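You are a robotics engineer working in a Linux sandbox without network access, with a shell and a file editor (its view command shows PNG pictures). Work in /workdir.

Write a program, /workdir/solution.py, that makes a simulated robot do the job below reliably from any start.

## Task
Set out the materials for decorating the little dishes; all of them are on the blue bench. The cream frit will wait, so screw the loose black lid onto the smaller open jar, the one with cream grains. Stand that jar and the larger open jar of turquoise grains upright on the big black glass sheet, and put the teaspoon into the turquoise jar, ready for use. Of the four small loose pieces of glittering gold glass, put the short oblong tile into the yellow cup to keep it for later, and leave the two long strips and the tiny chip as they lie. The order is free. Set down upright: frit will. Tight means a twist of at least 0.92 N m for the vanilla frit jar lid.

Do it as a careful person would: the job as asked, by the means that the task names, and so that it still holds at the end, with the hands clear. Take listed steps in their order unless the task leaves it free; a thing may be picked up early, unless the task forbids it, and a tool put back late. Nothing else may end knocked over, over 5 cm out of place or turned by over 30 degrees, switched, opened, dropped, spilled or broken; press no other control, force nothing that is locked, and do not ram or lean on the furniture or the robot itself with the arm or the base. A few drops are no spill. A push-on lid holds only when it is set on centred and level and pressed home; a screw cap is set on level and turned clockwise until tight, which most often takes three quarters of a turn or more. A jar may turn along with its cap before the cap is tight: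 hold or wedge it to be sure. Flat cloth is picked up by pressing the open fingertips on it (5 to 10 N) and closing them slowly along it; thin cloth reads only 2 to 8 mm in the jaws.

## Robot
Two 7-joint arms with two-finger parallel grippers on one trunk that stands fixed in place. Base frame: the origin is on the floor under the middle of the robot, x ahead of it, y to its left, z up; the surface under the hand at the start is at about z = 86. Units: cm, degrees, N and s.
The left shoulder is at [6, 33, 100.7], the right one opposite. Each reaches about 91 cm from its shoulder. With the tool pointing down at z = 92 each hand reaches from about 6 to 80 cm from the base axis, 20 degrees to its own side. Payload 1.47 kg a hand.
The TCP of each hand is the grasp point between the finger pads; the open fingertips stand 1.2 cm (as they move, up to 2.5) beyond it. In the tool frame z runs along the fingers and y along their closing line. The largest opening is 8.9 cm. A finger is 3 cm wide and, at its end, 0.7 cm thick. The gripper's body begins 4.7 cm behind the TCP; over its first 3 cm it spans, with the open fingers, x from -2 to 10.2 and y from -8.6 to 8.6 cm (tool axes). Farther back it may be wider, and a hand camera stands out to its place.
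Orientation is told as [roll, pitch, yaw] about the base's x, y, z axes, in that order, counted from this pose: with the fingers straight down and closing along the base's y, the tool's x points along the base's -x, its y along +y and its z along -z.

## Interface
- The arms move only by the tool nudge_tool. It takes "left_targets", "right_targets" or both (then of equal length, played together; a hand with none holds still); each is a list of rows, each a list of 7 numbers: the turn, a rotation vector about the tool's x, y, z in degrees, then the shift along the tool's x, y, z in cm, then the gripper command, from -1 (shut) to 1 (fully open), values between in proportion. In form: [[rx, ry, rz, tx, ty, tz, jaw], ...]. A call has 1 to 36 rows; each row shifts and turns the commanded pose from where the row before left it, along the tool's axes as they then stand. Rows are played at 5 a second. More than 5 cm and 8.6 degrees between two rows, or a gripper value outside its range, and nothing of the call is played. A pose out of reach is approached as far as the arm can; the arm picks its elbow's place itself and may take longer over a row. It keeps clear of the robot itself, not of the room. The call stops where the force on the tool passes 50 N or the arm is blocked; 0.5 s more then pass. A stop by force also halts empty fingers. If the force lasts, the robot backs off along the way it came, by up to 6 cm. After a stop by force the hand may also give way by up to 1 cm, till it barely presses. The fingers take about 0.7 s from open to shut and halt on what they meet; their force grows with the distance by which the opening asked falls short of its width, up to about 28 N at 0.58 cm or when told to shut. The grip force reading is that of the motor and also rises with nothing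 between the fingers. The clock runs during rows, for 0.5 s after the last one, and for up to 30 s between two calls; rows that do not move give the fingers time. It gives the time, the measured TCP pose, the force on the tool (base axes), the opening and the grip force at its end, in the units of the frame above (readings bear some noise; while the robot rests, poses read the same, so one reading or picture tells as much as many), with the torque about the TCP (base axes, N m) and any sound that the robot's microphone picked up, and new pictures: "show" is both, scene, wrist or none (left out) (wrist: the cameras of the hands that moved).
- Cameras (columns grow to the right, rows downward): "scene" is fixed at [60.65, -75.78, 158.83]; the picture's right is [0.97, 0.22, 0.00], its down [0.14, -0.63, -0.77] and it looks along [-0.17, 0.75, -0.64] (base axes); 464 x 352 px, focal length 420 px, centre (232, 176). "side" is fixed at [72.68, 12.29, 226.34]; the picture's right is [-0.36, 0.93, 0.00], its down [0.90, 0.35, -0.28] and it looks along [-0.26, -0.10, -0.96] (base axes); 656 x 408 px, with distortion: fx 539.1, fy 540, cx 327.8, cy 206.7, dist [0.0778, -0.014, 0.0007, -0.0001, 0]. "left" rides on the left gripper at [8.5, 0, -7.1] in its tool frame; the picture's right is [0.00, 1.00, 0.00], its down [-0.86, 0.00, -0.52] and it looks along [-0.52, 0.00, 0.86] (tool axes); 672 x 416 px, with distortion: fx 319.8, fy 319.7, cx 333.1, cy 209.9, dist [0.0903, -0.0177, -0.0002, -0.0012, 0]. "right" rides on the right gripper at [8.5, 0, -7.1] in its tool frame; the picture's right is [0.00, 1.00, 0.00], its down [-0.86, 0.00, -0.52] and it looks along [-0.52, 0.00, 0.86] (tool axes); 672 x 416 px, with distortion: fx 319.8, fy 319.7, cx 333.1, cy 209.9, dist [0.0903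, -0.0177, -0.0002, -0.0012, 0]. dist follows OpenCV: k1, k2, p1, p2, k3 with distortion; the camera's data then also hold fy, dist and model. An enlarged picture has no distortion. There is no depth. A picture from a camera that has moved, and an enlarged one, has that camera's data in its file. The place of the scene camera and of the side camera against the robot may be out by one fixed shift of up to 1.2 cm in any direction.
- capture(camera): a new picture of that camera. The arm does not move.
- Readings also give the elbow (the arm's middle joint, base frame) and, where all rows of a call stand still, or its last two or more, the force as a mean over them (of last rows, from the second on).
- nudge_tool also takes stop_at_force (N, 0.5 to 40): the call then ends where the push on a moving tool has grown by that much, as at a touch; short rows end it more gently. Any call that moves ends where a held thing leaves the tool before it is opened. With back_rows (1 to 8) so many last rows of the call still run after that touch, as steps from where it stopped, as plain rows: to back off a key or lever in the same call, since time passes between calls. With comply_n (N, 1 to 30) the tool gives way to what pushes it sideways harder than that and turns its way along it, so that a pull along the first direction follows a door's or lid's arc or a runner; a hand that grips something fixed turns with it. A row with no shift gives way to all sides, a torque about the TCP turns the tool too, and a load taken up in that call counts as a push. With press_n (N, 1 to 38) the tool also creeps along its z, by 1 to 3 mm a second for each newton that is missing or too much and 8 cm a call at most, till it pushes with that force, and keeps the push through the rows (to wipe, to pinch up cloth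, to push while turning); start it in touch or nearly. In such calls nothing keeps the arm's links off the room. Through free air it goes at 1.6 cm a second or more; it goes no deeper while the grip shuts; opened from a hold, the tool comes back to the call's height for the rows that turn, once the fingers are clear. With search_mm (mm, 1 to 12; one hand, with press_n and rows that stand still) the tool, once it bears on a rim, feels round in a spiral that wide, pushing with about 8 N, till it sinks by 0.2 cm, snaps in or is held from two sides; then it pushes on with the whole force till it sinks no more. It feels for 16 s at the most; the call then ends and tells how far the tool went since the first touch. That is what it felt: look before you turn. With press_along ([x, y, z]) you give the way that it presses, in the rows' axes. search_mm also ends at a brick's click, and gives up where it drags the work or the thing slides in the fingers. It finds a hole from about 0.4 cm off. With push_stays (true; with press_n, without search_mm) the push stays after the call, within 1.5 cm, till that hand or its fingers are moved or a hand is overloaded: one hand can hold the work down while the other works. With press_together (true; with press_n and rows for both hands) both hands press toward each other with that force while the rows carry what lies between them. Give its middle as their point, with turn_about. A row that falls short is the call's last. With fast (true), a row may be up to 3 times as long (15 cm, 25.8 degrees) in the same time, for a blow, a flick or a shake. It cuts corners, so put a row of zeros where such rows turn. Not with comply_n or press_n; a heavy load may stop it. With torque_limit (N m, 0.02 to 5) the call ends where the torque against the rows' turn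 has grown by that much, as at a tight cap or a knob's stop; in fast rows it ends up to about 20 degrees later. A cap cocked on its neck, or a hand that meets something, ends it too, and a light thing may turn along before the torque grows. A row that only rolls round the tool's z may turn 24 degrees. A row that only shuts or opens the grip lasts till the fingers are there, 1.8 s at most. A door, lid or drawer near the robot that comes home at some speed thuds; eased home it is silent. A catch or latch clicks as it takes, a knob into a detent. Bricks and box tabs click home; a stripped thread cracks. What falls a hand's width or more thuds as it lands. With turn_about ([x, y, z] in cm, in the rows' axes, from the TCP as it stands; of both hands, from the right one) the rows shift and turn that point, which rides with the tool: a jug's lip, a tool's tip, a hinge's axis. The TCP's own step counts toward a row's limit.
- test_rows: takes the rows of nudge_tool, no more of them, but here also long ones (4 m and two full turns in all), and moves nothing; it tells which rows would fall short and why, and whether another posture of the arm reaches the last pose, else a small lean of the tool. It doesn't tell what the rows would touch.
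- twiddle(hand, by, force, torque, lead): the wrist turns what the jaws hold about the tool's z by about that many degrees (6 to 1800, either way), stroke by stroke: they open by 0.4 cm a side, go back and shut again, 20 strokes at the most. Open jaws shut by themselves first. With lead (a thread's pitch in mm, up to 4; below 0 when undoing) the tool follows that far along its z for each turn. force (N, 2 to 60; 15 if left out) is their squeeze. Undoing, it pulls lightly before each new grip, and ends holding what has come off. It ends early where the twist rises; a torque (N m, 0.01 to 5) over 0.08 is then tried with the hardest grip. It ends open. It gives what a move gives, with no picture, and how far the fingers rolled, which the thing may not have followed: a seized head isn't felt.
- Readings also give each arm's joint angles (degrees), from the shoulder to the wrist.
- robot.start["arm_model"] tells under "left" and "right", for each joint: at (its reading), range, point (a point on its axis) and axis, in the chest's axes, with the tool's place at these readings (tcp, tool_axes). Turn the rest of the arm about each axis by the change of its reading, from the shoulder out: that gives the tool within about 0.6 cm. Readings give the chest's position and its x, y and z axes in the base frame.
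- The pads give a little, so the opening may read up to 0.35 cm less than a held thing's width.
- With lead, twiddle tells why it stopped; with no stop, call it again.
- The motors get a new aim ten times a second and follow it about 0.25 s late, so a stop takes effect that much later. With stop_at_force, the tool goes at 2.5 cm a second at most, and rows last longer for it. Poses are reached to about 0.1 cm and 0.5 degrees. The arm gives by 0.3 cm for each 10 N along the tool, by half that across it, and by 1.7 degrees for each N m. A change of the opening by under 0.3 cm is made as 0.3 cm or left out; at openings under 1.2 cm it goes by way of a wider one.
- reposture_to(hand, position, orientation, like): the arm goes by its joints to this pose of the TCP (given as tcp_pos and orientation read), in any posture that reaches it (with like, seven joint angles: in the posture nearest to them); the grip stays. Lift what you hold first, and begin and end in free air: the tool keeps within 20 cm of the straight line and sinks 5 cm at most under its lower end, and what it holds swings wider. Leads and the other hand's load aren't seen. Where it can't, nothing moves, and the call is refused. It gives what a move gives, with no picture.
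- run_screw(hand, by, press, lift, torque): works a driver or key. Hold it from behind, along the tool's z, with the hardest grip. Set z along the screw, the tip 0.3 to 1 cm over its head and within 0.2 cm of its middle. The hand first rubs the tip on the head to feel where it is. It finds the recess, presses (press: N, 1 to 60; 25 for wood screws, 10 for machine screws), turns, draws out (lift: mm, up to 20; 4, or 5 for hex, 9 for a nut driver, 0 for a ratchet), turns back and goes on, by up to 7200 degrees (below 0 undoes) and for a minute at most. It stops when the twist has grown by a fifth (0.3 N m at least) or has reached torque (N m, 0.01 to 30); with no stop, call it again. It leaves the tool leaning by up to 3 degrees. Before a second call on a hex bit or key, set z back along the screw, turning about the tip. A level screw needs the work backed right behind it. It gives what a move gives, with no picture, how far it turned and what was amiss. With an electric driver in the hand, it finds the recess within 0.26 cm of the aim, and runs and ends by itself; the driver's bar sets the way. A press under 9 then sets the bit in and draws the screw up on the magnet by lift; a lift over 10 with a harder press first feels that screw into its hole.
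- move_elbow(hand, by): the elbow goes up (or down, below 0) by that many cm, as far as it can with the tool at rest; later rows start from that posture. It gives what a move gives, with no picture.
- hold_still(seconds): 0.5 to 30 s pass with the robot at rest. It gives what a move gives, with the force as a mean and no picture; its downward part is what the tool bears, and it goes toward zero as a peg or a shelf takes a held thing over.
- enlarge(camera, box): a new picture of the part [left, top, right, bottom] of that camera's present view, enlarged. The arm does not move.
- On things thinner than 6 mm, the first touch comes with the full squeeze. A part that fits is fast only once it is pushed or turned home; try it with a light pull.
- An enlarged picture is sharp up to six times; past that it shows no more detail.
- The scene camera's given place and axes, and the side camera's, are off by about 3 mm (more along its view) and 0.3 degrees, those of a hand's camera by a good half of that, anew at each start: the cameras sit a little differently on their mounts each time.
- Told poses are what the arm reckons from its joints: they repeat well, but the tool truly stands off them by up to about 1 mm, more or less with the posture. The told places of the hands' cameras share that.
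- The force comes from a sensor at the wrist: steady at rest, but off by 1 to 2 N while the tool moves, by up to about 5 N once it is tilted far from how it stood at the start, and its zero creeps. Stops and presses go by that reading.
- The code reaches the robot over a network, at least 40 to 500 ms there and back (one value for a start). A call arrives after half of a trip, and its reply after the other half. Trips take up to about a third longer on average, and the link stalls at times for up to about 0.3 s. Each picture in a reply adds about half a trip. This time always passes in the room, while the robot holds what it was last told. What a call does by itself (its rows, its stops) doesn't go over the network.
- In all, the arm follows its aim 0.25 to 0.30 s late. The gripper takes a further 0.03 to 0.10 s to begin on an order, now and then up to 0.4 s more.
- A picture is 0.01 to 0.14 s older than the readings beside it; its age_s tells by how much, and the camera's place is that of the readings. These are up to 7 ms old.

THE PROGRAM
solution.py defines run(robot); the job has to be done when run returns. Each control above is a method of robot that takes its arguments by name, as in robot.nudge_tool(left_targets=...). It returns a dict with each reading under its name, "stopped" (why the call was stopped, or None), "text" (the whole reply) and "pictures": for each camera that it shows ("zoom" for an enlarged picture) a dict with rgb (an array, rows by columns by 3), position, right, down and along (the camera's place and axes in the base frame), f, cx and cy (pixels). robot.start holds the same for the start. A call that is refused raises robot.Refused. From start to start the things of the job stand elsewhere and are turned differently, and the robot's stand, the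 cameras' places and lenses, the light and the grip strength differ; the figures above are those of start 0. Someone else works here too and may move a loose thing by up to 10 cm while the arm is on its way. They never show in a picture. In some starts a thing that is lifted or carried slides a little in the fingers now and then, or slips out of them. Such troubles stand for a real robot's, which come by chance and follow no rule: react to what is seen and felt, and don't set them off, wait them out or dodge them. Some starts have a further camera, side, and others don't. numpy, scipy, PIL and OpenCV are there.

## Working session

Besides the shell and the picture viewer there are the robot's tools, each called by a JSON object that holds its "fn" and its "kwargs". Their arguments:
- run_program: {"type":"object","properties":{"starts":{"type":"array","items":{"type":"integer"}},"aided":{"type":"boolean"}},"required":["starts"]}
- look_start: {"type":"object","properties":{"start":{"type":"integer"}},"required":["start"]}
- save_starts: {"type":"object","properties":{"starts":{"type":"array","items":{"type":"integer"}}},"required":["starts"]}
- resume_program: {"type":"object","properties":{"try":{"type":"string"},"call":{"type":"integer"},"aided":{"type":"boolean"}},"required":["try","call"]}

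Start 0 reads:
clock: 0.0
left_tcp_pos: [32.96, 21.13, 123.96]
left_orientation: [0.0, 0.0, 0.0]
left_wrist_force: [0.0, 0.0, 0.0]
left_moment: [0.0, 0.0, 0.0]
left_gripper_width: 8.87
left_grasp_force: 0.1
left_joint angles: [51.4, -26.6, -16.5, 94.4, -7.9, 111.1, -146.3]
left_elbow: [1.81, 40.7, 129.1]
right_tcp_pos: [30.93, -8.48, 128.61]
right_orientation: [0.0, 0.0, -0.1]
right_wrist_force: [0.0, 0.0, 0.0]
right_moment: [0.0, 0.0, 0.0]
right_gripper_width: 8.87
right_grasp_force: 0.0
right_joint angles: [37.7, -8.9, 5.5, 71.0, 1.0, 117.8, -136.4]
right_elbow: [6.2, -32.21, 130.52]
chest position: [0.01, -0.0, 100.7]
chest axes: [[1.0, -0.0002, 0.0], [0.0002, 1.0, 0.0], [0.0, 0.0, 1.0]]
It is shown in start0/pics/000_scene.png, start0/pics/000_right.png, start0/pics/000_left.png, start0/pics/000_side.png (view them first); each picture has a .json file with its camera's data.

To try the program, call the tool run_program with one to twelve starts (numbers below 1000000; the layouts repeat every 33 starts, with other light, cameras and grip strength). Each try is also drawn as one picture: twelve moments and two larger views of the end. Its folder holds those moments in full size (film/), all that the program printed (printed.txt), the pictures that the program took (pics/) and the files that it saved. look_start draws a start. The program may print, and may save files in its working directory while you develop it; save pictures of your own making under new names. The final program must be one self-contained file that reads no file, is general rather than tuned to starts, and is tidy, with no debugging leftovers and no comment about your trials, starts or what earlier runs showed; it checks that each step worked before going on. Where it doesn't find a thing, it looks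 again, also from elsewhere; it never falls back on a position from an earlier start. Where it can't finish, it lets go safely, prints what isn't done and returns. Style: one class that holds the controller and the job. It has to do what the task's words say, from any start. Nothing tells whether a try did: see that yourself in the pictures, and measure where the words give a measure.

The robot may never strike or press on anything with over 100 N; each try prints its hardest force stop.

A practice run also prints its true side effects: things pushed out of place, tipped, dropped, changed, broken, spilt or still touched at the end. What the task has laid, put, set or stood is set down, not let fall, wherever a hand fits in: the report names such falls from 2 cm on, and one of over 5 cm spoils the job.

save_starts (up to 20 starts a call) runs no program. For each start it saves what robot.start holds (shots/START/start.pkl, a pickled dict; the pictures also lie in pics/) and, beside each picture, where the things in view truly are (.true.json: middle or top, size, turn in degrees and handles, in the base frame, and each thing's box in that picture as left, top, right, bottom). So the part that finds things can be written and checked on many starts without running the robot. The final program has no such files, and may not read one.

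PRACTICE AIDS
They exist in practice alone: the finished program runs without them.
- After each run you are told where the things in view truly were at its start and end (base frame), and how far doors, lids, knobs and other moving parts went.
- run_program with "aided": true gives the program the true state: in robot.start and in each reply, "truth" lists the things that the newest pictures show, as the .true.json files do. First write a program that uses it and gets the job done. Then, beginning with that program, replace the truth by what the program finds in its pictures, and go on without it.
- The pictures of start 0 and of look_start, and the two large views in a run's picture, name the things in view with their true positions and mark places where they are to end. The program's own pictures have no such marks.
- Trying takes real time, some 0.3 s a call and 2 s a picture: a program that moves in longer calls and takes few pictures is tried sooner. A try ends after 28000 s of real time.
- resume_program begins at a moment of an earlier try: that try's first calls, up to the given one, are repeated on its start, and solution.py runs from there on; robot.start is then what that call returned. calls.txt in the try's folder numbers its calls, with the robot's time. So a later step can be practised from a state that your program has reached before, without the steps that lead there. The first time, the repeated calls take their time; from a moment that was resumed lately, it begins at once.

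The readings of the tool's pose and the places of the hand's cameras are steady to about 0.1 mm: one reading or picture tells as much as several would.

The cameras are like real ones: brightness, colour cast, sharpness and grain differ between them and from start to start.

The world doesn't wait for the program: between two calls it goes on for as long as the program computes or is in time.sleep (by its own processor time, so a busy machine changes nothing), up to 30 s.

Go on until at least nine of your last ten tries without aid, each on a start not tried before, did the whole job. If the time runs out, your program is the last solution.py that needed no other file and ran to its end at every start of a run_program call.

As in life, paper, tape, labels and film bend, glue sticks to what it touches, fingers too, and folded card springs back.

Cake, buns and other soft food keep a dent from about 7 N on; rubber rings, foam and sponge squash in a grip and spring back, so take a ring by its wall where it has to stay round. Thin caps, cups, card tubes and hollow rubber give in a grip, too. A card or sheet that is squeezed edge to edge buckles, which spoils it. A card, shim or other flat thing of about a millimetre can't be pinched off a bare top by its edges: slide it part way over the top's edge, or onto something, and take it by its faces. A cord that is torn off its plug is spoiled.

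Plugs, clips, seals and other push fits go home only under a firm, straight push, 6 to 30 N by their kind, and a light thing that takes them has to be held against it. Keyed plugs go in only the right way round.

```bash
cd /workdir; ls -la . start0 start0/pics; cat start0/pics/*.json; nproc; free -g; python3 -c "import numpy,scipy,cv2,PIL,sys;print(sys.version,numpy.__version__,scipy.__version__,cv2.__version__,PIL.__version__)"
```

```text
.:
total 16
drwxr-xr-x  4 agent agent 4096 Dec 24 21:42 .
drwxr-xr-x 22 root  root  4096 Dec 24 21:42 ..
drwxr-xr-x  2 agent agent 4096 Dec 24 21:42 pics
drwxr-xr-x  3 agent agent 4096 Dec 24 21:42 start0

start0:
total 12
drwxr-xr-x 3 agent agent 4096 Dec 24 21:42 .
drwxr-xr-x 4 agent agent 4096 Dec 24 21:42 ..
drwxr-xr-x 2 agent agent 4096 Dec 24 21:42 pics

start0/pics:
total 1460
drwxr-xr-x 2 agent agent   4096 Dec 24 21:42 .
drwxr-xr-x 3 agent agent   4096 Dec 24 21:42 ..
-rw-r--r-- 1 agent agent    275 Jan  1  1970 000_left.json
-rw-r--r-- 1 agent agent 428549 Jan  1  1970 000_left.png
-rw-r--r-- 1 agent agent    274 Jan  1  1970 000_right.json
-rw-r--r-- 1 agent agent 359903 Jan  1  1970 000_right.png
-rw-r--r-- 1 agent agent    194 Jan  1  1970 000_scene.json
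-rw-r--r-- 1 agent agent 250043 Jan  1  1970 000_scene.png
-rw-r--r-- 1 agent agent    274 Jan  1  1970 000_side.json
-rw-r--r-- 1 agent agent 424527 Jan  1  1970 000_side.png
{"position": [24.55, 21.14, 131.01], "right": [-0.0004, 1.0, -0.0013], "down": [0.8558, 0.0009, 0.5173], "along": [0.5173, -0.0009, -0.8558], "f": 319.8, "cx": 333.1, "cy": 209.9, "fy": 319.7, "dist": [0.0903, -0.0177, -0.0002, -0.0012, 0], "model": "radial", "age_s": 0.052}{"position": [22.28, -8.52, 135.72], "right": [0.0003, 1.0, -0.0016], "down": [0.8558, 0.0005, 0.5174], "along": [0.5174, -0.0016, -0.8558], "f": 319.8, "cx": 333.1, "cy": 209.9, "fy": 319.7, "dist": [0.0903, -0.0177, -0.0002, -0.0012, 0], "model": "radial", "age_s": 0.056}{"position": [60.65, -75.78, 158.83], "right": [0.975, 0.2224, 0.0], "down": [0.143, -0.6268, -0.7659], "along": [-0.1703, 0.7468, -0.6429], "f": 419.9, "cx": 232.0, "cy": 176.0, "age_s": 0.029}{"position": [72.68, 12.29, 226.34], "right": [-0.3615, 0.9324, 0.0], "down": [0.8955, 0.3473, -0.2783], "along": [-0.2595, -0.1006, -0.9605], "f": 539.1, "cx": 327.8, "cy": 206.7, "fy": 540.0, "dist": [0.0778, -0.014, 0.0007, -0.0001, 0], "model": "radial", "age_s": 0.039}2
               total        used        free      shared  buff/cache   available
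Mem:               3           0           3           0           0           3
Swap:              0           0           0
3.13.15 (main, Aug  5 2026, 12:25:43) [GCC 15.3.0] 2.3.5 1.16.1 4.12.0 12.3.0
```

View /workdir/start0/pics/000_scene.png

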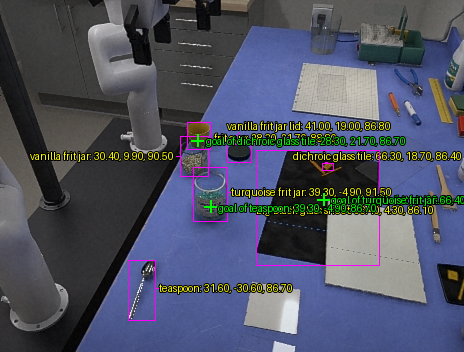

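View /workdir/start0/pics/000_right.png

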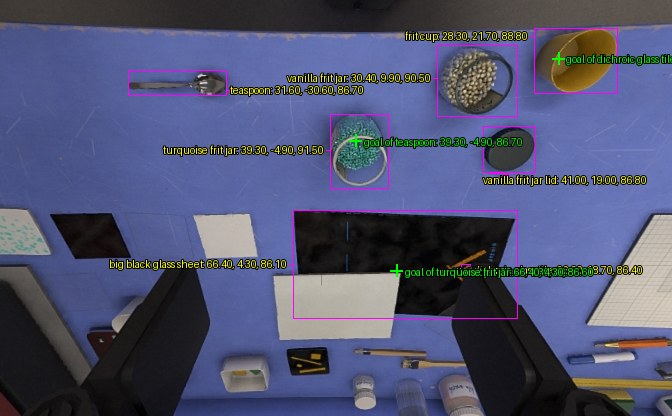

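View /workdir/start0/pics/000_left.png

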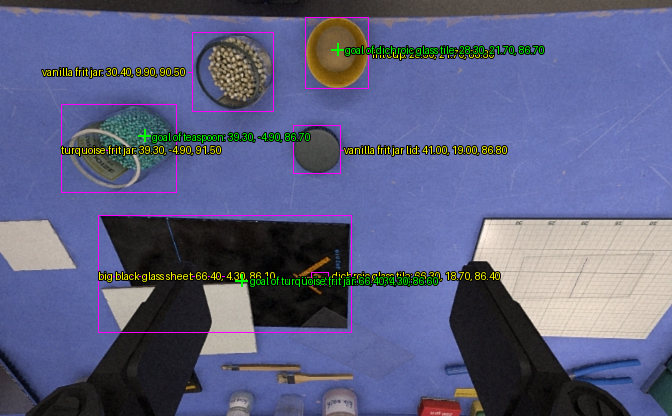

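View /workdir/start0/pics/000_side.png

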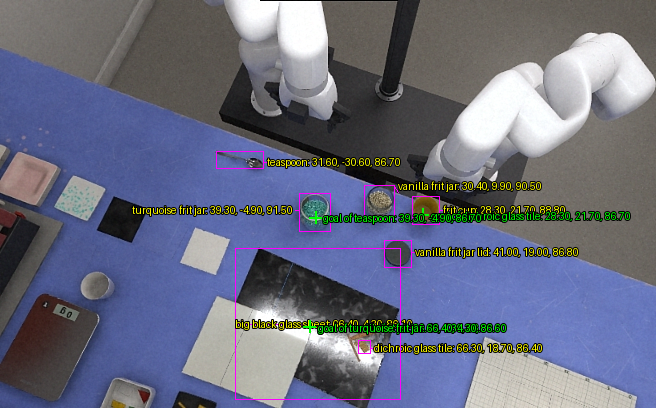

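{"fn": "save_starts", "kwargs": {"starts": [0,1,2,3,4,5,6,7,8,9,10,11,12,13,14,15,16,17,18,19]}}

```text
shots/0: start.pkl, pics/000_scene.true.json, pics/000_right.true.json, pics/000_left.true.json, pics/000_side.true.json
shots/1: start.pkl, pics/000_scene.true.json, pics/000_right.true.json, pics/000_left.true.json, pics/000_side.true.json
shots/2: start.pkl, pics/000_scene.true.json, pics/000_right.true.json, pics/000_left.true.json, pics/000_side.true.json
shots/3: start.pkl, pics/000_scene.true.json, pics/000_right.true.json, pics/000_left.true.json, pics/000_side.true.json
shots/4: start.pkl, pics/000_scene.true.json, pics/000_right.true.json, pics/000_left.true.json, pics/000_side.true.json
shots/5: start.pkl, pics/000_scene.true.json, pics/000_right.true.json, pics/000_left.true.json, pics/000_side.true.json
shots/6: start.pkl, pics/000_scene.true.json, pics/000_right.true.json, pics/000_left.true.json, pics/000_side.true.json
shots/7: start.pkl, pics/000_scene.true.json, pics/000_right.true.json, pics/000_left.true.json, pics/000_side.true.json
shots/8: start.pkl, pics/000_scene.true.json, pics/000_right.true.json, pics/000_left.true.json, pics/000_side.true.json
shots/9: start.pkl, pics/000_scene.true.json, pics/000_right.true.json, pics/000_left.true.json, pics/000_side.true.json
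shots/10: start.pkl, pics/000_scene.true.json, pics/000_right.true.json, pics/000_left.true.json, pics/000_side.true.json
shots/11: start.pkl, pics/000_scene.true.json, pics/000_right.true.json, pics/000_left.true.json, pics/000_side.true.json
shots/12: start.pkl, pics/000_scene.true.json, pics/000_right.true.json, pics/000_left.true.json, pics/000_side.true.json
shots/13: start.pkl, pics/000_scene.true.json, pics/000_right.true.json, pics/000_left.true.json, pics/000_side.true.json
shots/14: start.pkl, pics/000_scene.true.json, pics/000_right.true.json, pics/000_left.true.json, pics/000_side.true.json
shots/15: start.pkl, pics/000_scene.true.json, pics/000_right.true.json, pics/000_left.true.json, pics/000_side.true.json
shots/16: start.pkl, pics/000_scene.true.json, pics/000_right.true.json, pics/000_left.true.json, pics/000_side.true.json
shots/17: start.pkl, pics/000_scene.true.json, pics/000_right.true.json, pics/000_left.true.json, pics/000_side.true.json
shots/18: start.pkl, pics/000_scene.true.json, pics/000_right.true.json, pics/000_left.true.json, pics/000_side.true.json
shots/19: start.pkl, pics/000_scene.true.json, pics/000_right.true.json, pics/000_left.true.json, pics/000_side.true.json
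```

```bash
cd /workdir; ls shots/0 shots/0/pics; cat shots/0/pics/000_right.true.json; echo; python3 -c "
import pickle
s=pickle.load(open('shots/0/start.pkl','rb'))
for k,v in s.items():
    if k=='pictures':
        for c,p in v.items(): print(c,{a:(b if a!='rgb' else b.shape) for a,b in p.items()})
    else: print(k,':',v)
"
```

```text
shots/0:
pics
start.pkl

shots/0/pics:
000_left.json
000_left.png
000_left.true.json
000_right.json
000_right.png
000_right.true.json
000_scene.json
000_scene.png
000_scene.true.json
000_side.json
000_side.png
000_side.true.json
{"time_s": 0.0, "things": [{"name": "dichroic glass tile", "centre": [66.3, 18.7, 86.4], "size": [2.8, 1.8, 0.3], "yaw": -123.0, "tilt": 0, "foot_top_z": [86.3, 86.6], "box": [461, 264, 470, 272]}, {"name": "frit cup", "centre": [28.3, 21.7, 88.8], "size": [6.8, 6.6, 5.5], "yaw": 156.0, "tilt": 0, "foot_top_z": [86.0, 91.5], "box": [534, 28, 617, 93]}, {"name": "vanilla frit jar", "centre": [30.4, 9.9, 90.5], "size": [7.4, 7.4, 9.0], "yaw": 104.0, "tilt": 0, "foot_top_z": [86.0, 95.0], "box": [437, 45, 517, 116]}, {"name": "big black glass sheet", "centre": [66.4, 4.3, 86.1], "size": [40.1, 27.7, 0.3], "yaw": -90.0, "tilt": 0, "foot_top_z": [86.0, 86.3], "box": [293, 210, 517, 318]}, {"name": "turquoise frit jar", "centre": [39.3, -4.9, 91.5], "size": [8.0, 8.0, 11.0], "yaw": 11.0, "tilt": 0, "foot_top_z": [86.0, 97.0], "box": [330, 114, 388, 188]}, {"name": "teaspoon", "centre": [31.6, -30.6, 86.7], "size": [14.0, 2.9, 1.4], "yaw": 93.0, "tilt": 0, "foot_top_z": [86.0, 87.4], "handles": [[31.7, -32.5, 86.7]], "box": [128, 70, 226, 95]}, {"name": "vanilla frit jar lid", "centre": [41.0, 19.0, 86.8], "size": [6.7, 6.6, 1.6], "yaw": -90.0, "tilt": 0, "foot_top_z": [86.0, 87.6], "box": [483, 126, 535, 172]}]}
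stopped : None
text : clock: 0.0
left_tcp_pos: [32.96, 21.13, 123.96]
left_orientation: [0.0, 0.0, 0.0]
left_wrist_force: [0.0, 0.0, 0.0]
left_moment: [0.0, 0.0, 0.0]
left_gripper_width: 8.87
left_grasp_force: 0.1
left_joint angles: [51.4, -26.6, -16.5, 94.4, -7.9, 111.1, -146.3]
left_elbow: [1.81, 40.7, 129.1]
right_tcp_pos: [30.93, -8.48, 128.61]
right_orientation: [0.0, 0.0, -0.1]
right_wrist_force: [0.0, 0.0, 0.0]
right_moment: [0.0, 0.0, 0.0]
right_gripper_width: 8.87
right_grasp_force: 0.0
right_joint angles: [37.7, -8.9, 5.5, 71.0, 1.0, 117.8, -136.4]
right_elbow: [6.2, -32.21, 130.52]
chest position: [0.01, -0.0, 100.7]
chest axes: [[1.0, -0.0002, 0.0], [0.0002, 1.0, 0.0], [0.0, 0.0, 1.0]]
clock : 0.0
left_tcp_pos : [32.96, 21.13, 123.96]
left_orientation : [0.0, 0.0, 0.0]
left_wrist_force : [0.0, 0.0, 0.0]
left_moment : [0.0, 0.0, 0.0]
left_gripper_width : 8.87
left_grasp_force : 0.1
left_joint angles : [51.4, -26.6, -16.5, 94.4, -7.9, 111.1, -146.3]
left_elbow : [1.81, 40.7, 129.1]
right_tcp_pos : [30.93, -8.48, 128.61]
right_orientation : [0.0, 0.0, -0.1]
right_wrist_force : [0.0, 0.0, 0.0]
right_moment : [0.0, 0.0, 0.0]
right_gripper_width : 8.87
right_grasp_force : 0.0
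right_joint angles : [37.7, -8.9, 5.5, 71.0, 1.0, 117.8, -136.4]
right_elbow : [6.2, -32.21, 130.52]
chest position : [0.01, -0.0, 100.7]
chest axes : [[1.0, -0.0002, 0.0], [0.0002, 1.0, 0.0], [0.0, 0.0, 1.0]]
scene {'position': array([ 60.65, -75.78, 158.83]), 'right': array([0.975 , 0.2224, 0.    ]), 'down': array([ 0.143 , -0.6268, -0.7659]), 'along': array([-0.1703,  0.7468, -0.6429]), 'f': 419.9, 'cx': 232.0, 'cy': 176.0, 'age_s': 0.029, 'rgb': (352, 464, 3)}
right {'position': array([ 22.28,  -8.52, 135.72]), 'right': array([ 3.0e-04,  1.0e+00, -1.6e-03]), 'down': array([8.558e-01, 5.000e-04, 5.174e-01]), 'along': array([ 0.5174, -0.0016, -0.8558]), 'f': 319.8, 'cx': 333.1, 'cy': 209.9, 'fy': 319.7, 'dist': array([ 0.0903, -0.0177, -0.0002, -0.0012,  0.    ]), 'model': 'radial', 'age_s': 0.056, 'rgb': (416, 672, 3)}
left {'position': array([ 24.55,  21.14, 131.01]), 'right': array([-4.0e-04,  1.0e+00, -1.3e-03]), 'down': array([0.8558, 0.0009, 0.5173]), 'along': array([ 0.5173, -0.0009, -0.8558]), 'f': 319.8, 'cx': 333.1, 'cy': 209.9, 'fy': 319.7, 'dist': array([ 0.0903, -0.0177, -0.0002, -0.0012,  0.    ]), 'model': 'radial', 'age_s': 0.052, 'rgb': (416, 672, 3)}
side {'position': array([ 72.68,  12.29, 226.34]), 'right': array([-0.3615,  0.9324,  0.    ]), 'down': array([ 0.8955,  0.3473, -0.2783]), 'along': array([-0.2595, -0.1006, -0.9605]), 'f': 539.1, 'cx': 327.8, 'cy': 206.7, 'fy': 540.0, 'dist': array([ 0.0778, -0.014 ,  0.0007, -0.0001,  0.    ]), 'model': 'radial', 'age_s': 0.039, 'rgb': (408, 656, 3)}
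arm_model : {'left': {'at': [51.43, -26.62, -16.55, 94.41, -7.87, 111.1, -146.28], 'range': [[-175.0, 175.0], [-116.0, 118.0], [-175.0, 175.0], [-3.0, 181.0], [-175.0, 175.0], [-95.0, 178.0], [-175.0, 175.0]], 'point': [[6.0, 33.0, 0.0], [6.0, 33.0, 0.0], [-2.18, 43.26, 26.19], [1.79, 40.68, 28.45], [26.67, 25.35, 47.93], [26.67, 25.35, 47.93], [32.99, 21.14, 38.22]], 'axis': [[0.0, 0.0, -1.0], [0.7819, 0.6235, 0.0], [0.2793, -0.3503, -0.894], [0.5907, 0.7967, -0.1276], [-0.7762, 0.5179, -0.3595], [0.555, 0.8319, 0.0002], [0.0003, -0.0004, 1.0]], 'slides': [False, False, False, False, False, False, False], 'tcp': [32.98, 21.15, 23.24], 'tool_axes': [[-1.0, -0.0002, 0.0003], [-0.0002, 1.0, 0.0004], [-0.0003, 0.0004, -1.0]]}, 'right': {'at': [37.7, -8.87, 5.48, 71.0, 0.97, 117.85, -136.39], 'range': [[-175.0, 175.0], [-116.0, 118.0], [-175.0, 175.0], [-3.0, 181.0], [-175.0, 175.0], [-95.0, 178.0], [-175.0, 175.0]], 'point': [[6.0, -33.0, 0.0], [6.0, -33.0, 0.0], [2.43, -35.76, 28.95], [6.21, -32.21, 29.76], [25.45, -13.73, 52.6], [25.45, -13.73, 52.6], [30.95, -8.5, 42.89]], 'axis': [[0.0, 0.0, 1.0], [-0.6115, 0.7912, 0.0], [-0.122, -0.0943, 0.9881], [-0.6834, 0.7299, -0.0147], [0.6409, 0.6094, 0.4668], [-0.6892, 0.7246, 0.0003], [-0.0005, 0.0, -1.0]], 'slides': [False, False, False, False, False, False, False], 'tcp': [30.94, -8.5, 27.91], 'tool_axes': [[-1.0, 0.0007, 0.0005], [0.0007, 1.0, 0.0], [-0.0005, 0.0, -1.0]]}}
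```

{"fn": "save_starts", "kwargs": {"starts": [20,21,22,23,24,25,26,27,28,29,30,31,32,33,34,35,36,37,38,39]}}

```text
shots/20: start.pkl, pics/000_scene.true.json, pics/000_right.true.json, pics/000_left.true.json, pics/000_side.true.json
shots/21: start.pkl, pics/000_scene.true.json, pics/000_right.true.json, pics/000_left.true.json, pics/000_side.true.json
shots/22: start.pkl, pics/000_scene.true.json, pics/000_right.true.json, pics/000_left.true.json, pics/000_side.true.json
shots/23: start.pkl, pics/000_scene.true.json, pics/000_right.true.json, pics/000_left.true.json, pics/000_side.true.json
shots/24: start.pkl, pics/000_scene.true.json, pics/000_right.true.json, pics/000_left.true.json, pics/000_side.true.json
shots/25: start.pkl, pics/000_scene.true.json, pics/000_right.true.json, pics/000_left.true.json, pics/000_side.true.json
shots/26: start.pkl, pics/000_scene.true.json, pics/000_right.true.json, pics/000_left.true.json, pics/000_side.true.json
shots/27: start.pkl, pics/000_scene.true.json, pics/000_right.true.json, pics/000_left.true.json, pics/000_side.true.json
shots/28: start.pkl, pics/000_scene.true.json, pics/000_right.true.json, pics/000_left.true.json, pics/000_side.true.json
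shots/29: start.pkl, pics/000_scene.true.json, pics/000_right.true.json, pics/000_left.true.json, pics/000_side.true.json
shots/30: start.pkl, pics/000_scene.true.json, pics/000_right.true.json, pics/000_left.true.json, pics/000_side.true.json
shots/31: start.pkl, pics/000_scene.true.json, pics/000_right.true.json, pics/000_left.true.json, pics/000_side.true.json
shots/32: start.pkl, pics/000_scene.true.json, pics/000_right.true.json, pics/000_left.true.json, pics/000_side.true.json
shots/33: start.pkl, pics/000_scene.true.json, pics/000_right.true.json, pics/000_left.true.json, pics/000_side.true.json
shots/34: start.pkl, pics/000_scene.true.json, pics/000_right.true.json, pics/000_left.true.json, pics/000_side.true.json
shots/35: start.pkl, pics/000_scene.true.json, pics/000_right.true.json, pics/000_left.true.json, pics/000_side.true.json
shots/36: start.pkl, pics/000_scene.true.json, pics/000_right.true.json, pics/000_left.true.json, pics/000_side.true.json
shots/37: start.pkl, pics/000_scene.true.json, pics/000_right.true.json, pics/000_left.true.json, pics/000_side.true.json
shots/38: start.pkl, pics/000_scene.true.json, pics/000_right.true.json, pics/000_left.true.json, pics/000_side.true.json
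shots/39: start.pkl, pics/000_scene.true.json, pics/000_right.true.json, pics/000_left.true.json, pics/000_side.true.json
```

```bash
cd /workdir; mkdir -p dev; cat > dev/common.py <<'E'
import pickle, json, glob, numpy as np
def load(n):
    s=pickle.load(open(f'/workdir/shots/{n}/start.pkl','rb'))
    T={}
    for f in glob.glob(f'/workdir/shots/{n}/pics/*.true.json'):
        for t in json.load(open(f))['things']: T[t['name']]=t
    return s,T
E
cd dev; python3 -c "
from common import *
for n in range(40):
    s,T=load(n)
    print(n,list(s['pictures']),s['left_tcp_pos'],s['right_tcp_pos'],s['left_orientation'],s['right_orientation'], s['chest position'])
    for k in sorted(T):
        t=T[k]; print('    ',k[:22].ljust(22),t['centre'],t['size'],t['yaw'],t['tilt'],t['foot_top_z'],t.get('handles',''))
" > all.txt; head -120 all.txt
```

```text
0 ['scene', 'right', 'left', 'side'] [32.96, 21.13, 123.96] [30.93, -8.48, 128.61] [0.0, 0.0, 0.0] [0.0, 0.0, -0.1] [0.01, -0.0, 100.7]
     big black glass sheet  [66.4, 4.3, 86.1] [40.1, 27.7, 0.3] -90.0 0 [86.0, 86.3] 
     dichroic glass tile    [66.3, 18.7, 86.4] [2.8, 1.8, 0.3] -123.0 0 [86.3, 86.6] 
     frit cup               [28.3, 21.7, 88.8] [6.8, 6.6, 5.5] 156.0 0 [86.0, 91.5] 
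     teaspoon               [31.6, -30.6, 86.7] [14.0, 2.9, 1.4] 93.0 0 [86.0, 87.4] [[31.7, -32.5, 86.7]]
     turquoise frit jar     [39.3, -4.9, 91.5] [8.0, 8.0, 11.0] 11.0 0 [86.0, 97.0] 
     vanilla frit jar       [30.4, 9.9, 90.5] [7.4, 7.4, 9.0] 104.0 0 [86.0, 95.0] 
     vanilla frit jar lid   [41.0, 19.0, 86.8] [6.7, 6.6, 1.6] -90.0 0 [86.0, 87.6] 
1 ['scene', 'right', 'left', 'side'] [29.31, 12.93, 126.63] [35.66, -16.17, 122.72] [0.0, 0.0, 0.0] [0.0, -0.1, 0.0] [-0.01, -0.01, 100.71]
     big black glass sheet  [66.4, -0.7, 86.1] [40.1, 27.7, 0.3] -90.0 0 [86.0, 86.3] 
     dichroic glass tile    [66.3, 13.7, 86.4] [2.8, 1.8, 0.3] -123.0 0 [86.3, 86.6] 
     frit cup               [38.6, 40.0, 88.8] [6.8, 6.6, 5.5] 88.0 0 [86.0, 91.5] 
     teaspoon               [38.2, -33.1, 86.7] [14.0, 2.9, 1.4] 136.0 0 [86.0, 87.4] [[39.6, -34.5, 86.7]]
     turquoise frit jar     [40.7, -19.1, 91.5] [8.0, 8.0, 11.0] 102.0 0 [86.0, 97.0] 
     vanilla frit jar       [35.0, 3.8, 90.5] [7.4, 7.4, 9.0] -54.0 0 [86.0, 95.0] 
     vanilla frit jar lid   [41.0, 14.0, 86.8] [6.7, 6.6, 1.6] -90.0 0 [86.0, 87.6] 
2 ['scene', 'right', 'left', 'side'] [37.82, 10.2, 118.38] [33.29, -20.69, 128.46] [0.0, 0.0, 0.0] [0.2, -0.1, -0.1] [0.02, 0.0, 100.71]
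     big black glass sheet  [66.4, -0.7, 86.1] [40.1, 27.7, 0.3] -90.0 0 [86.0, 86.3] 
     dichroic glass tile    [66.3, 13.7, 86.4] [2.8, 1.8, 0.3] -123.0 0 [86.3, 86.6] 
     frit cup               [37.1, 24.4, 88.8] [6.8, 6.6, 5.5] 83.0 0 [86.0, 91.5] 
     small dichroic glass c [66.3, 11.7, 86.4] [1.0, 0.8, 0.3] 166.0 0 [86.3, 86.6] 
     teaspoon               [39.9, -37.7, 86.7] [14.0, 2.9, 1.4] 58.0 0 [86.0, 87.4] [[38.9, -39.4, 86.7]]
     thin dichroic glass st [67.5, 11.5, 86.4] [7.1, 0.5, 0.3] 45.0 0 [86.3, 86.6] 
     turquoise frit jar     [43.4, -18.5, 91.5] [8.0, 8.0, 11.0] -156.0 0 [86.0, 97.0] 
     vanilla frit jar       [35.1, -5.4, 90.5] [7.4, 7.4, 9.0] 14.0 0 [86.0, 95.0] 
     vanilla frit jar lid   [41.0, 14.0, 86.8] [6.7, 6.6, 1.6] -90.0 0 [86.0, 87.6] 
     wide dichroic glass st [63.5, 12.9, 86.4] [7.0, 1.0, 0.3] 129.0 0 [86.3, 86.6] 
3 ['scene', 'right', 'left', 'side'] [31.28, 7.1, 128.47] [31.33, -23.5, 126.15] [0.1, 0.0, 0.0] [-0.1, 0.0, -0.1] [0.02, -0.01, 100.7]
     big black glass sheet  [66.4, -5.7, 86.1] [40.1, 27.7, 0.3] -90.0 0 [86.0, 86.3] 
     dichroic glass tile    [66.3, 8.7, 86.4] [2.8, 1.8, 0.3] -123.0 0 [86.3, 86.6] 
     frit cup               [33.0, 20.6, 88.8] [6.8, 6.6, 5.5] 33.0 0 [86.0, 91.5] 
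     teaspoon               [33.5, -47.7, 86.7] [14.0, 2.9, 1.4] 73.0 0 [86.0, 87.4] [[32.9, -49.6, 86.7]]
     turquoise frit jar     [44.7, -24.6, 91.5] [8.0, 8.0, 11.0] 92.0 0 [86.0, 97.0] 
     vanilla frit jar       [46.2, -2.8, 90.5] [7.4, 7.4, 9.0] 27.0 0 [86.0, 95.0] 
     vanilla frit jar lid   [41.0, 9.0, 86.8] [6.7, 6.6, 1.6] -90.0 0 [86.0, 87.6] 
4 ['scene', 'right', 'left', 'side'] [38.64, 6.29, 119.34] [33.2, -20.76, 121.95] [0.0, 0.0, 0.0] [0.0, 0.0, 0.0] [0.01, -0.01, 100.72]
     big black glass sheet  [66.4, -5.7, 86.1] [40.1, 27.7, 0.3] -90.0 0 [86.0, 86.3] 
     dichroic glass tile    [66.3, 8.7, 86.4] [2.8, 1.8, 0.3] -123.0 0 [86.3, 86.6] 
     frit cup               [39.7, 39.8, 88.8] [6.8, 6.6, 5.5] -20.0 0 [86.0, 91.5] 
     small dichroic glass c [66.3, 6.7, 86.4] [1.0, 0.8, 0.3] 166.0 0 [86.3, 86.6] 
     teaspoon               [45.6, -47.3, 86.7] [14.0, 2.9, 1.4] -17.0 0 [86.0, 87.4] [[43.7, -46.8, 86.7]]
     thin dichroic glass st [67.5, 6.5, 86.4] [7.1, 0.5, 0.3] 45.0 0 [86.3, 86.6] 
     turquoise frit jar     [46.2, -34.0, 91.5] [8.0, 8.0, 11.0] 44.0 0 [86.0, 97.0] 
     vanilla frit jar       [41.1, -13.9, 90.5] [7.4, 7.4, 9.0] -24.0 0 [86.0, 95.0] 
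     vanilla frit jar lid   [41.0, 9.0, 86.8] [6.7, 6.6, 1.6] -90.0 0 [86.0, 87.6] 
     wide dichroic glass st [63.5, 7.9, 86.4] [7.0, 1.0, 0.3] 129.0 0 [86.3, 86.6] 
5 ['scene', 'right', 'left', 'side'] [34.05, 19.16, 118.16] [36.94, -12.88, 119.75] [0.3, -0.1, -0.5] [0.0, 0.0, 0.0] [-0.0, 0.01, 100.71]
     big black glass sheet  [66.4, 4.3, 86.1] [40.1, 27.7, 0.3] -90.0 0 [86.0, 86.3] 
     dichroic glass tile    [66.3, 18.7, 86.4] [2.8, 1.8, 0.3] -123.0 0 [86.3, 86.6] 
     frit cup               [44.8, 47.2, 88.8] [6.8, 6.6, 5.5] -68.0 0 [86.0, 91.5] 
     teaspoon               [39.4, -42.9, 86.7] [14.0, 2.9, 1.4] 152.0 0 [86.0, 87.4] [[41.1, -43.8, 86.7]]
     turquoise frit jar     [31.4, -17.0, 91.5] [8.0, 8.0, 11.0] 111.0 0 [86.0, 97.0] 
     vanilla frit jar       [46.5, 5.9, 90.5] [7.4, 7.4, 9.0] -136.0 0 [86.0, 95.0] 
     vanilla frit jar lid   [41.0, 19.0, 86.8] [6.7, 6.6, 1.6] -90.0 0 [86.0, 87.6] 
     white glass square     [58.5, -28.5, 86.1] [10.0, 10.0, 0.3] -88.0 0 [86.0, 86.3] 
     wide dichroic glass st [63.5, 17.9, 86.4] [7.0, 1.0, 0.3] 129.0 0 [86.3, 86.6] 
6 ['scene', 'right', 'left', 'side'] [40.02, 54.13, 116.11] [31.06, -23.78, 125.18] [0.0, 0.0, 0.0] [-0.1, 0.1, 0.1] [0.0, 0.01, 100.69]
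     big black glass sheet  [66.4, -0.7, 86.1] [40.1, 27.7, 0.3] -90.0 0 [86.0, 86.3] 
     clear glass strip      [65.0, 59.5, 86.9] [20.1, 10.0, 0.3] -87.0 0 [86.8, 87.1] 
     dichroic glass tile    [66.3, 13.7, 86.4] [2.8, 1.8, 0.3] -123.0 0 [86.3, 86.6] 
     frit cup               [28.2, 39.5, 88.8] [6.8, 6.6, 5.5] -18.0 0 [86.0, 91.5] 
     gridded cutting board  [67.0, 59.5, 86.4] [37.0, 28.0, 0.8] -90.0 0 [86.0, 86.8] 
     teaspoon               [32.7, -43.6, 86.7] [14.0, 2.9, 1.4] 180.0 0 [86.0, 87.4] [[34.6, -43.6, 86.7]]
     turquoise frit jar     [42.1, -36.1, 91.5] [8.0, 8.0, 11.0] -176.0 0 [86.0, 97.0] 
     vanilla frit jar       [36.3, -19.7, 90.5] [7.4, 7.4, 9.0] 104.0 0 [86.0, 95.0] 
7 ['scene', 'right', 'left', 'side'] [34.78, 17.99, 124.84] [36.69, -13.54, 118.37] [0.0, 0.0, -0.1] [0.0, 0.0, -0.1] [-0.0, -0.01, 100.7]
     big black glass sheet  [66.4, 4.3, 86.1] [40.1, 27.7, 0.3] -90.0 0 [86.0, 86.3] 
     dichroic glass tile    [66.3, 18.7, 86.4] [2.8, 1.8, 0.3] -123.0 0 [86.3, 86.6] 
     frit cup               [59.7, 28.9, 88.8] [6.8, 6.6, 5.5] -63.0 0 [86.0, 91.5] 
     teaspoon               [29.5, -9.1, 86.7] [14.0, 2.9, 1.4] 129.0 0 [86.0, 87.4] [[30.7, -10.6, 86.7]]
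     turquoise frit jar     [44.2, -20.6, 91.5] [8.0, 8.0, 11.0] 66.0 0 [86.0, 97.0] 
     vanilla frit jar       [29.3, 20.6, 90.5] [7.4, 7.4, 9.0] -132.0 0 [86.0, 95.0] 
     vanilla frit jar lid   [41.0, 19.0, 86.8] [6.7, 6.6, 1.6] -90.0 0 [86.0, 87.6] 
     white glass square     [58.5, -28.5, 86.1] [10.0, 10.0, 0.3] -88.0 0 [86.0, 86.3] 
8 ['scene', 'right', 'left', 'side'] [37.84, 10.05, 119.01] [33.93, -19.65, 120.47] [0.0, 0.0, 0.0] [0.2, -0.1, -0.2] [-0.01, -0.03, 100.69]
     big black glass sheet  [66.4, -0.7, 86.1] [40.1, 27.7, 0.3] -90.0 0 [86.0, 86.3] 
     dichroic glass tile    [66.3, 13.7, 86.4] [2.8, 1.8, 0.3] -123.0 0 [86.3, 86.6] 
     frit cup               [55.8, 34.3, 88.8] [6.8, 6.6, 5.5] -17.0 0 [86.0, 91.5] 
     small dichroic glass c [66.3, 11.7, 86.4] [1.0, 0.8, 0.3] 166.0 0 [86.3, 86.6] 
     teaspoon               [36.2, -45.2, 86.7] [14.0, 2.9, 1.4] 87.0 0 [86.0, 87.4] [[36.1, -47.1, 86.7]]
     thin dichroic glass st [67.5, 11.5, 86.4] [7.1, 0.5, 0.3] 45.0 0 [86.3, 86.6] 
     turquoise frit jar     [38.2, -19.1, 91.5] [8.0, 8.0, 11.0] -96.0 0 [86.0, 97.0] 
     vanilla frit jar       [28.6, -3.9, 90.5] [7.4, 7.4, 9.0] -71.0 0 [86.0, 95.0] 
     vanilla frit jar lid   [41.0, 14.0, 86.8] [6.7, 6.6, 1.6] -90.0 0 [86.0, 87.6] 
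     white glass square     [58.5, -33.5, 86.1] [10.0, 10.0, 0.3] -88.0 0 [86.0, 86.3] 
     wide dichroic glass st [63.5, 12.9, 86.4] [7.0, 1.0, 0.3] 129.0 0 [86.3, 86.6] 
9 ['scene', 'right', 'left', 'side'] [30.62, 9.31, 124.59] [35.59, -16.21, 120.37] [0.0, 0.0, 0.0] [0.1, 0.1, 0.2] [0.01, -0.01, 100.7]
     big black glass sheet  [66.4, -0.7, 86.1] [40.1, 27.7, 0.3] -90.0 0 [86.0, 86.3] 
     dichroic glass tile    [66.3, 13.7, 86.4] [2.8, 1.8, 0.3] -123.0 0 [86.3, 86.6] 
     frit cup               [52.2, 26.1, 88.8] [6.8, 6.6, 5.5] -70.0 0 [86.0, 91.5] 
     teaspoon               [43.6, -51.1, 86.7] [14.0, 2.9, 1.4] -76.0 0 [86.0, 87.4] [[43.1, -49.2, 86.7]]
     turquoise frit jar     [41.9, -17.1, 91.5] [8.0, 8.0, 11.0] 37.0 0 [86.0, 97.0] 
     vanilla frit jar       [30.7, 1.2, 90.5] [7.4, 7.4, 9.0] 74.0 0 [86.0, 95.0] 
     vanilla frit jar lid   [41.0, 14.0, 86.8] [6.7, 6.6, 1.6] -90.0 0 [86.0, 87.6] 
     white glass square     [58.5, -33.5, 86.1] [10.0, 10.0, 0.3] -88.0 0 [86.0, 86.3] 
10 ['scene', 'right', 'left', 'side'] [29.73, 12.0, 126.76] [37.49, -11.36, 119.75] [0.0, 0.0, 0.0] [0.0, 0.0, 0.0] [0.01, -0.0, 100.69]
     big black glass sheet  [66.4, 4.3, 86.1] [40.1, 27.7, 0.3] -90.0 0 [86.0, 86.3] 
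     dichroic glass tile    [66.3, 18.7, 86.4] [2.8, 1.8, 0.3] -123.0 0 [86.3, 86.6] 
     frit cup               [44.0, 42.7, 88.8] [6.8, 6.6, 5.5] -114.0 0 [86.0, 91.5] 
     teaspoon               [32.9, -32.8, 86.7] [14.0, 2.9, 1.4] -152.0 0 [86.0, 87.4] [[34.6, -31.9, 86.7]]
     turquoise frit jar     [36.2, -15.7, 91.5] [8.0, 8.0, 11.0] -68.0 0 [86.0, 97.0] 
     vanilla frit jar       [41.6, 0.2, 90.5] [7.4, 7.4, 9.0] 67.0 0 [86.0, 95.0] 
     vanilla frit jar lid   [41.0, 19.0, 86.8] [6.7, 6.6, 1.6] -90.0 0 [86.0, 87.6] 
     white glass square     [58.5, -28.5, 86.1] [10.0, 10.0, 0.3] -88.0 0 [86.0, 86.3] 
11 ['scene', 'right', 'left', 'side'] [27.6, 16.19, 128.37] [31.67, -5.25, 123.72] [0.1, 0.2, -0.1] [0.0, -0.1, 0.0] [-0.0, 0.02, 100.7]
     big black glass sheet  [66.4, 4.3, 86.1] [40.1, 27.7, 0.3] -90.0 0 [86.0, 86.3] 
     dichroic glass tile    [66.3, 18.7, 86.4] [2.8, 1.8, 0.3] -123.0 0 [86.3, 86.6] 
     frit cup               [43.3, 57.3, 88.8] [6.8, 6.6, 5.5] -158.0 0 [86.0, 91.5] 
     teaspoon               [33.2, -25.4, 86.7] [14.0, 2.9, 1.4] 66.0 0 [86.0, 87.4] [[32.4, -27.2, 86.7]]
     turquoise frit jar     [40.2, -5.1, 91.5] [8.0, 8.0, 11.0] -50.0 0 [86.0, 97.0] 
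     vanilla frit jar       [30.1, 9.1, 90.5] [7.4, 7.4, 9.0] -54.0 0 [86.0, 95.0] 
     vanilla frit jar lid   [41.0, 19.0, 86.8] [6.7, 6.6, 1.6] -90.0 0 [86.0, 87.6] 
12 ['scene', 'right', 'left', 'side'] [30.56, 9.41, 126.32] [35.29, -16.88, 125.19] [0.1, 0.0, -0.1] [-0.1, 0.1, 0.0] [-0.01, -0.01, 100.69]
     big black glass sheet  [66.4, -5.7, 86.1] [40.1, 27.7, 0.3] -90.0 0 [86.0, 86.3] 
     dichroic glass tile    [66.3, 8.7, 86.4] [2.8, 1.8, 0.3] -123.0 0 [86.3, 86.6] 
     frit cup               [45.2, 24.8, 88.8] [6.8, 6.6, 5.5] 70.0 0 [86.0, 91.5] 
     teaspoon               [40.6, -48.6, 86.7] [14.0, 2.9, 1.4] -142.0 0 [86.0, 87.4] [[42.1, -47.4, 86.7]]
     turquoise frit jar     [39.2, -13.6, 91.5] [8.0, 8.0, 11.0] 45.0 0 [86.0, 97.0] 
     vanilla frit jar       [47.7, -0.4, 90.5] [7.4, 7.4, 9.0] 96.0 0 [86.0, 95.0] 
     vanilla frit jar lid   [41.0, 9.0, 86.8] [6.7, 6.6, 1.6] -90.0 0 [86.0, 87.6] 
```

```bash
cd /workdir/dev; python3 -c "
from common import *
names=['big black glass sheet','dichroic glass tile','frit cup','teaspoon','turquoise frit jar','vanilla frit jar','vanilla frit jar lid']
for n in range(40):
    s,T=load(n)
    o=f'{n:2d} '+('S' if 'side' in s['pictures'] else '-')+' L%s R%s'%(np.round(s['left_tcp_pos']).astype(int),np.round(s['right_tcp_pos']).astype(int))
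    for k,a in zip(names,['sh','ti','cup','sp','tq','va','lid']):
        if k in T:
            t=T[k]; o+=f' {a}({t[\"centre\"][0]:.0f},{t[\"centre\"][1]:.0f}'+(f',{t[\"yaw\"]:.0f}' if a in('sp','ti') else '')+')'
        else: o+=f' {a}?'
    print(o)
seen={}
for n in range(40):
    s,T=load(n)
    for k,t in T.items(): seen.setdefault(k,[]).append((n,t['centre'],t['size'],t['yaw']))
for k,v in seen.items(): print(k,len(v),v[0],set(tuple(x[2]) for x in v))
"
```

```text
 0 S L[ 33  21 124] R[ 31  -8 129] sh(66,4) ti(66,19,-123) cup(28,22) sp(32,-31,93) tq(39,-5) va(30,10) lid(41,19)
 1 S L[ 29  13 127] R[ 36 -16 123] sh(66,-1) ti(66,14,-123) cup(39,40) sp(38,-33,136) tq(41,-19) va(35,4) lid(41,14)
 2 S L[ 38  10 118] R[ 33 -21 128] sh(66,-1) ti(66,14,-123) cup(37,24) sp(40,-38,58) tq(43,-18) va(35,-5) lid(41,14)
 3 S L[ 31   7 128] R[ 31 -24 126] sh(66,-6) ti(66,9,-123) cup(33,21) sp(34,-48,73) tq(45,-25) va(46,-3) lid(41,9)
 4 S L[ 39   6 119] R[ 33 -21 122] sh(66,-6) ti(66,9,-123) cup(40,40) sp(46,-47,-17) tq(46,-34) va(41,-14) lid(41,9)
 5 S L[ 34  19 118] R[ 37 -13 120] sh(66,4) ti(66,19,-123) cup(45,47) sp(39,-43,152) tq(31,-17) va(46,6) lid(41,19)
 6 S L[ 40  54 116] R[ 31 -24 125] sh(66,-1) ti(66,14,-123) cup(28,40) sp(33,-44,180) tq(42,-36) va(36,-20) lid?
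 7 S L[ 35  18 125] R[ 37 -14 118] sh(66,4) ti(66,19,-123) cup(60,29) sp(30,-9,129) tq(44,-21) va(29,21) lid(41,19)
 8 S L[ 38  10 119] R[ 34 -20 120] sh(66,-1) ti(66,14,-123) cup(56,34) sp(36,-45,87) tq(38,-19) va(29,-4) lid(41,14)
 9 S L[ 31   9 125] R[ 36 -16 120] sh(66,-1) ti(66,14,-123) cup(52,26) sp(44,-51,-76) tq(42,-17) va(31,1) lid(41,14)
10 S L[ 30  12 127] R[ 37 -11 120] sh(66,4) ti(66,19,-123) cup(44,43) sp(33,-33,-152) tq(36,-16) va(42,0) lid(41,19)
11 S L[ 28  16 128] R[ 32  -5 124] sh(66,4) ti(66,19,-123) cup(43,57) sp(33,-25,66) tq(40,-5) va(30,9) lid(41,19)
12 S L[ 31   9 126] R[ 35 -17 125] sh(66,-6) ti(66,9,-123) cup(45,25) sp(41,-49,-142) tq(39,-14) va(48,-0) lid(41,9)
13 S L[ 33  21 125] R[ 31  -8 127] sh(71,4) ti(71,19,-123) cup(35,30) sp(37,-36,-126) tq(35,-9) va(37,9) lid(46,19)
14 S L[ 32  23 120] R[ 32  -6 125] sh(66,4) ti(66,19,-123) cup(38,46) sp(50,-20,-89) tq(38,-2) va(30,20) lid(41,19)
15 S L[ 34  19 126] R[ 37 -14 121] sh(66,-1) ti(66,14,-123) cup(32,38) sp(36,-49,-68) tq(44,-4) va(30,5) lid(41,14)
16 S L[ 36  15 126] R[ 29 -13 128] sh(71,-1) ti(71,14,-123) cup(50,24) sp(36,-33,171) tq(52,-17) va(41,-6) lid(46,14)
17 S L[ 34  19 119] R[ 30 -11 126] sh(66,-6) ti(66,9,-123) cup(46,35) sp(28,-14,103) tq(38,-17) va(30,11) lid(41,9)
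18 S L[ 35  18 122] R[ 36 -16 120] sh(66,-1) ti(66,14,-123) cup(28,32) sp(46,-28,-30) tq(30,-15) va(32,-2) lid(41,14)
19 S L[ 38  10 121] R[ 34 -19 119] sh(66,-1) ti(66,14,-123) cup(49,31) sp(40,-47,63) tq(41,-13) va(30,-12) lid(41,14)
20 S L[ 36  15 122] R[ 29 -15 128] sh(66,-1) ti(66,14,-123) cup(56,31) sp(33,-13,63) tq(46,-35) va(47,3) lid(41,14)
21 S L[ 36  16 123] R[ 36 -14 125] sh(66,4) ti(66,19,-123) cup(40,42) sp(46,-42,124) tq(46,-12) va(31,12) lid(41,19)
22 S L[ 31  10 127] R[ 37 -13 122] sh(66,4) ti(66,19,-123) cup(47,45) sp(29,-34,-108) tq(44,-22) va(32,-10) lid(41,19)
23 S L[ 37  13 121] R[ 33 -22 125] sh(66,-6) ti(66,9,-123) cup(29,28) sp(41,-50,16) tq(43,-22) va(46,-2) lid(41,9)
24 S L[ 36  15 122] R[ 34 -19 121] sh(71,-1) ti(71,14,-123) cup(53,37) sp(43,-37,16) tq(41,-19) va(44,-2) lid(46,14)
25 S L[ 34  20 123] R[ 38 -11 121] sh(66,4) ti(66,19,-123) cup(44,48) sp(44,-31,119) tq(35,-16) va(38,3) lid(41,19)
26 S L[ 36  14 122] R[ 35 -17 119] sh(71,-1) ti(71,14,-123) cup(46,36) sp(52,-51,-73) tq(37,-14) va(50,1) lid(46,14)
27 S L[ 36  14 121] R[ 35 -19 123] sh(66,-1) ti(66,14,-123) cup(30,16) sp(38,-35,115) tq(42,-16) va(35,4) lid(41,14)
28 S L[ 30  12 128] R[ 35 -18 126] sh(66,-1) ti(66,14,-123) cup(48,3) sp(34,-17,-59) tq(47,-20) va(29,12) lid(41,14)
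29 S L[ 33  20 125] R[ 38 -11 120] sh(66,4) ti(66,19,-123) cup(41,53) sp(37,-19,-92) tq(47,-13) va(45,2) lid(41,19)
30 S L[ 37  14 125] R[ 34 -19 122] sh(66,-1) ti(66,14,-123) cup(36,34) sp(34,-36,-13) tq(45,-19) va(32,-17) lid(41,14)
31 S L[ 38  10 124] R[ 35 -18 121] sh(71,-6) ti(71,9,-123) cup(37,36) sp(39,-39,-9) tq(51,-22) va(35,-18) lid(46,9)
32 S L[ 31  24 126] R[ 31  -6 124] sh(66,4) ti(66,19,-123) cup(38,38) sp(30,-17,73) tq(42,-6) va(47,9) lid(41,19)
33 S L[ 35  18 122] R[ 37 -13 120] sh(66,4) ti(66,19,-123) cup(28,22) sp(32,-31,93) tq(39,-5) va(30,10) lid(41,19)
34 S L[ 30  10 128] R[ 35 -18 122] sh(66,-1) ti(66,14,-123) cup(39,40) sp(38,-33,136) tq(41,-19) va(35,4) lid(41,14)
35 S L[ 37  12 122] R[ 35 -17 123] sh(66,-1) ti(66,14,-123) cup(37,24) sp(40,-38,58) tq(43,-18) va(35,-5) lid(41,14)
36 S L[ 37  12 123] R[ 32 -23 128] sh(66,-6) ti(66,9,-123) cup(33,21) sp(34,-48,73) tq(45,-25) va(46,-3) lid(41,9)
37 S L[ 46   7 116] R[ 34 -19 122] sh(66,-6) ti(66,9,-123) cup(40,40) sp(46,-47,-17) tq(46,-34) va(41,-14) lid(41,9)
38 S L[ 33  20 120] R[ 38 -10 121] sh(66,4) ti(66,19,-123) cup(45,47) sp(39,-43,152) tq(31,-17) va(46,6) lid(41,19)
39 S L[ 31   9 128] R[ 31 -23 125] sh(66,-1) ti(66,14,-123) cup(28,40) sp(33,-44,180) tq(42,-36) va(36,-20) lid(41,14)
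dichroic glass tile 40 (0, [66.3, 18.7, 86.4], [2.8, 1.8, 0.3], -123.0) {(2.8, 1.8, 0.3)}
frit cup 40 (0, [28.3, 21.7, 88.8], [6.8, 6.6, 5.5], 156.0) {(6.8, 6.6, 5.5)}
vanilla frit jar 40 (0, [30.4, 9.9, 90.5], [7.4, 7.4, 9.0], 104.0) {(7.4, 7.4, 9.0)}
big black glass sheet 40 (0, [66.4, 4.3, 86.1], [40.1, 27.7, 0.3], -90.0) {(40.1, 27.7, 0.3)}
turquoise frit jar 40 (0, [39.3, -4.9, 91.5], [8.0, 8.0, 11.0], 11.0) {(8.0, 8.0, 11.0)}
teaspoon 40 (0, [31.6, -30.6, 86.7], [14.0, 2.9, 1.4], 93.0) {(14.0, 2.9, 1.4)}
vanilla frit jar lid 39 (0, [41.0, 19.0, 86.8], [6.7, 6.6, 1.6], -90.0) {(6.7, 6.6, 1.6)}
wide dichroic glass strip 9 (2, [63.5, 12.9, 86.4], [7.0, 1.0, 0.3], 129.0) {(7.0, 1.0, 0.3)}
small dichroic glass chip 5 (2, [66.3, 11.7, 86.4], [1.0, 0.8, 0.3], 166.0) {(1.0, 0.8, 0.3)}
thin dichroic glass strip 4 (2, [67.5, 11.5, 86.4], [7.1, 0.5, 0.3], 45.0) {(7.1, 0.5, 0.3)}
white glass square 12 (5, [58.5, -28.5, 86.1], [10.0, 10.0, 0.3], -88.0) {(10.0, 10.0, 0.3)}
clear glass strip 1 (6, [65.0, 59.5, 86.9], [20.1, 10.0, 0.3], -87.0) {(20.1, 10.0, 0.3)}
gridded cutting board 1 (6, [67.0, 59.5, 86.4], [37.0, 28.0, 0.8], -90.0) {(37.0, 28.0, 0.8)}
```

```bash
cd /workdir/dev; mkdir -p /tmp/v; cat > mont.py <<'E'
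from common import *
import cv2,sys
def mont(ns,cams,out,cols=2):
    ims=[]
    for n in ns:
        s,T=load(n)
        for c in cams:
            im=s['pictures'][c]['rgb'][:,:,::-1].copy()
            can=np.zeros((416,672,3),np.uint8); im=im[:416,:672]; can[:im.shape[0],:im.shape[1]]=im
            cv2.putText(can,f'{n} {c}',(5,15),0,0.5,(0,255,255),1)
            ims.append(can)
    while len(ims)%cols: ims.append(np.zeros_like(ims[0]))
    cv2.imwrite(out,np.vstack([np.hstack(ims[i:i+cols]) for i in range(0,len(ims),cols)]))
if __name__=='__main__':
    mont([2],['scene','side','left','right'],'/tmp/v/a.png')
    mont([7,17,28],['right','left'],'/tmp/v/b.png')
E
python3 mont.py
```

```text
(no output)
```

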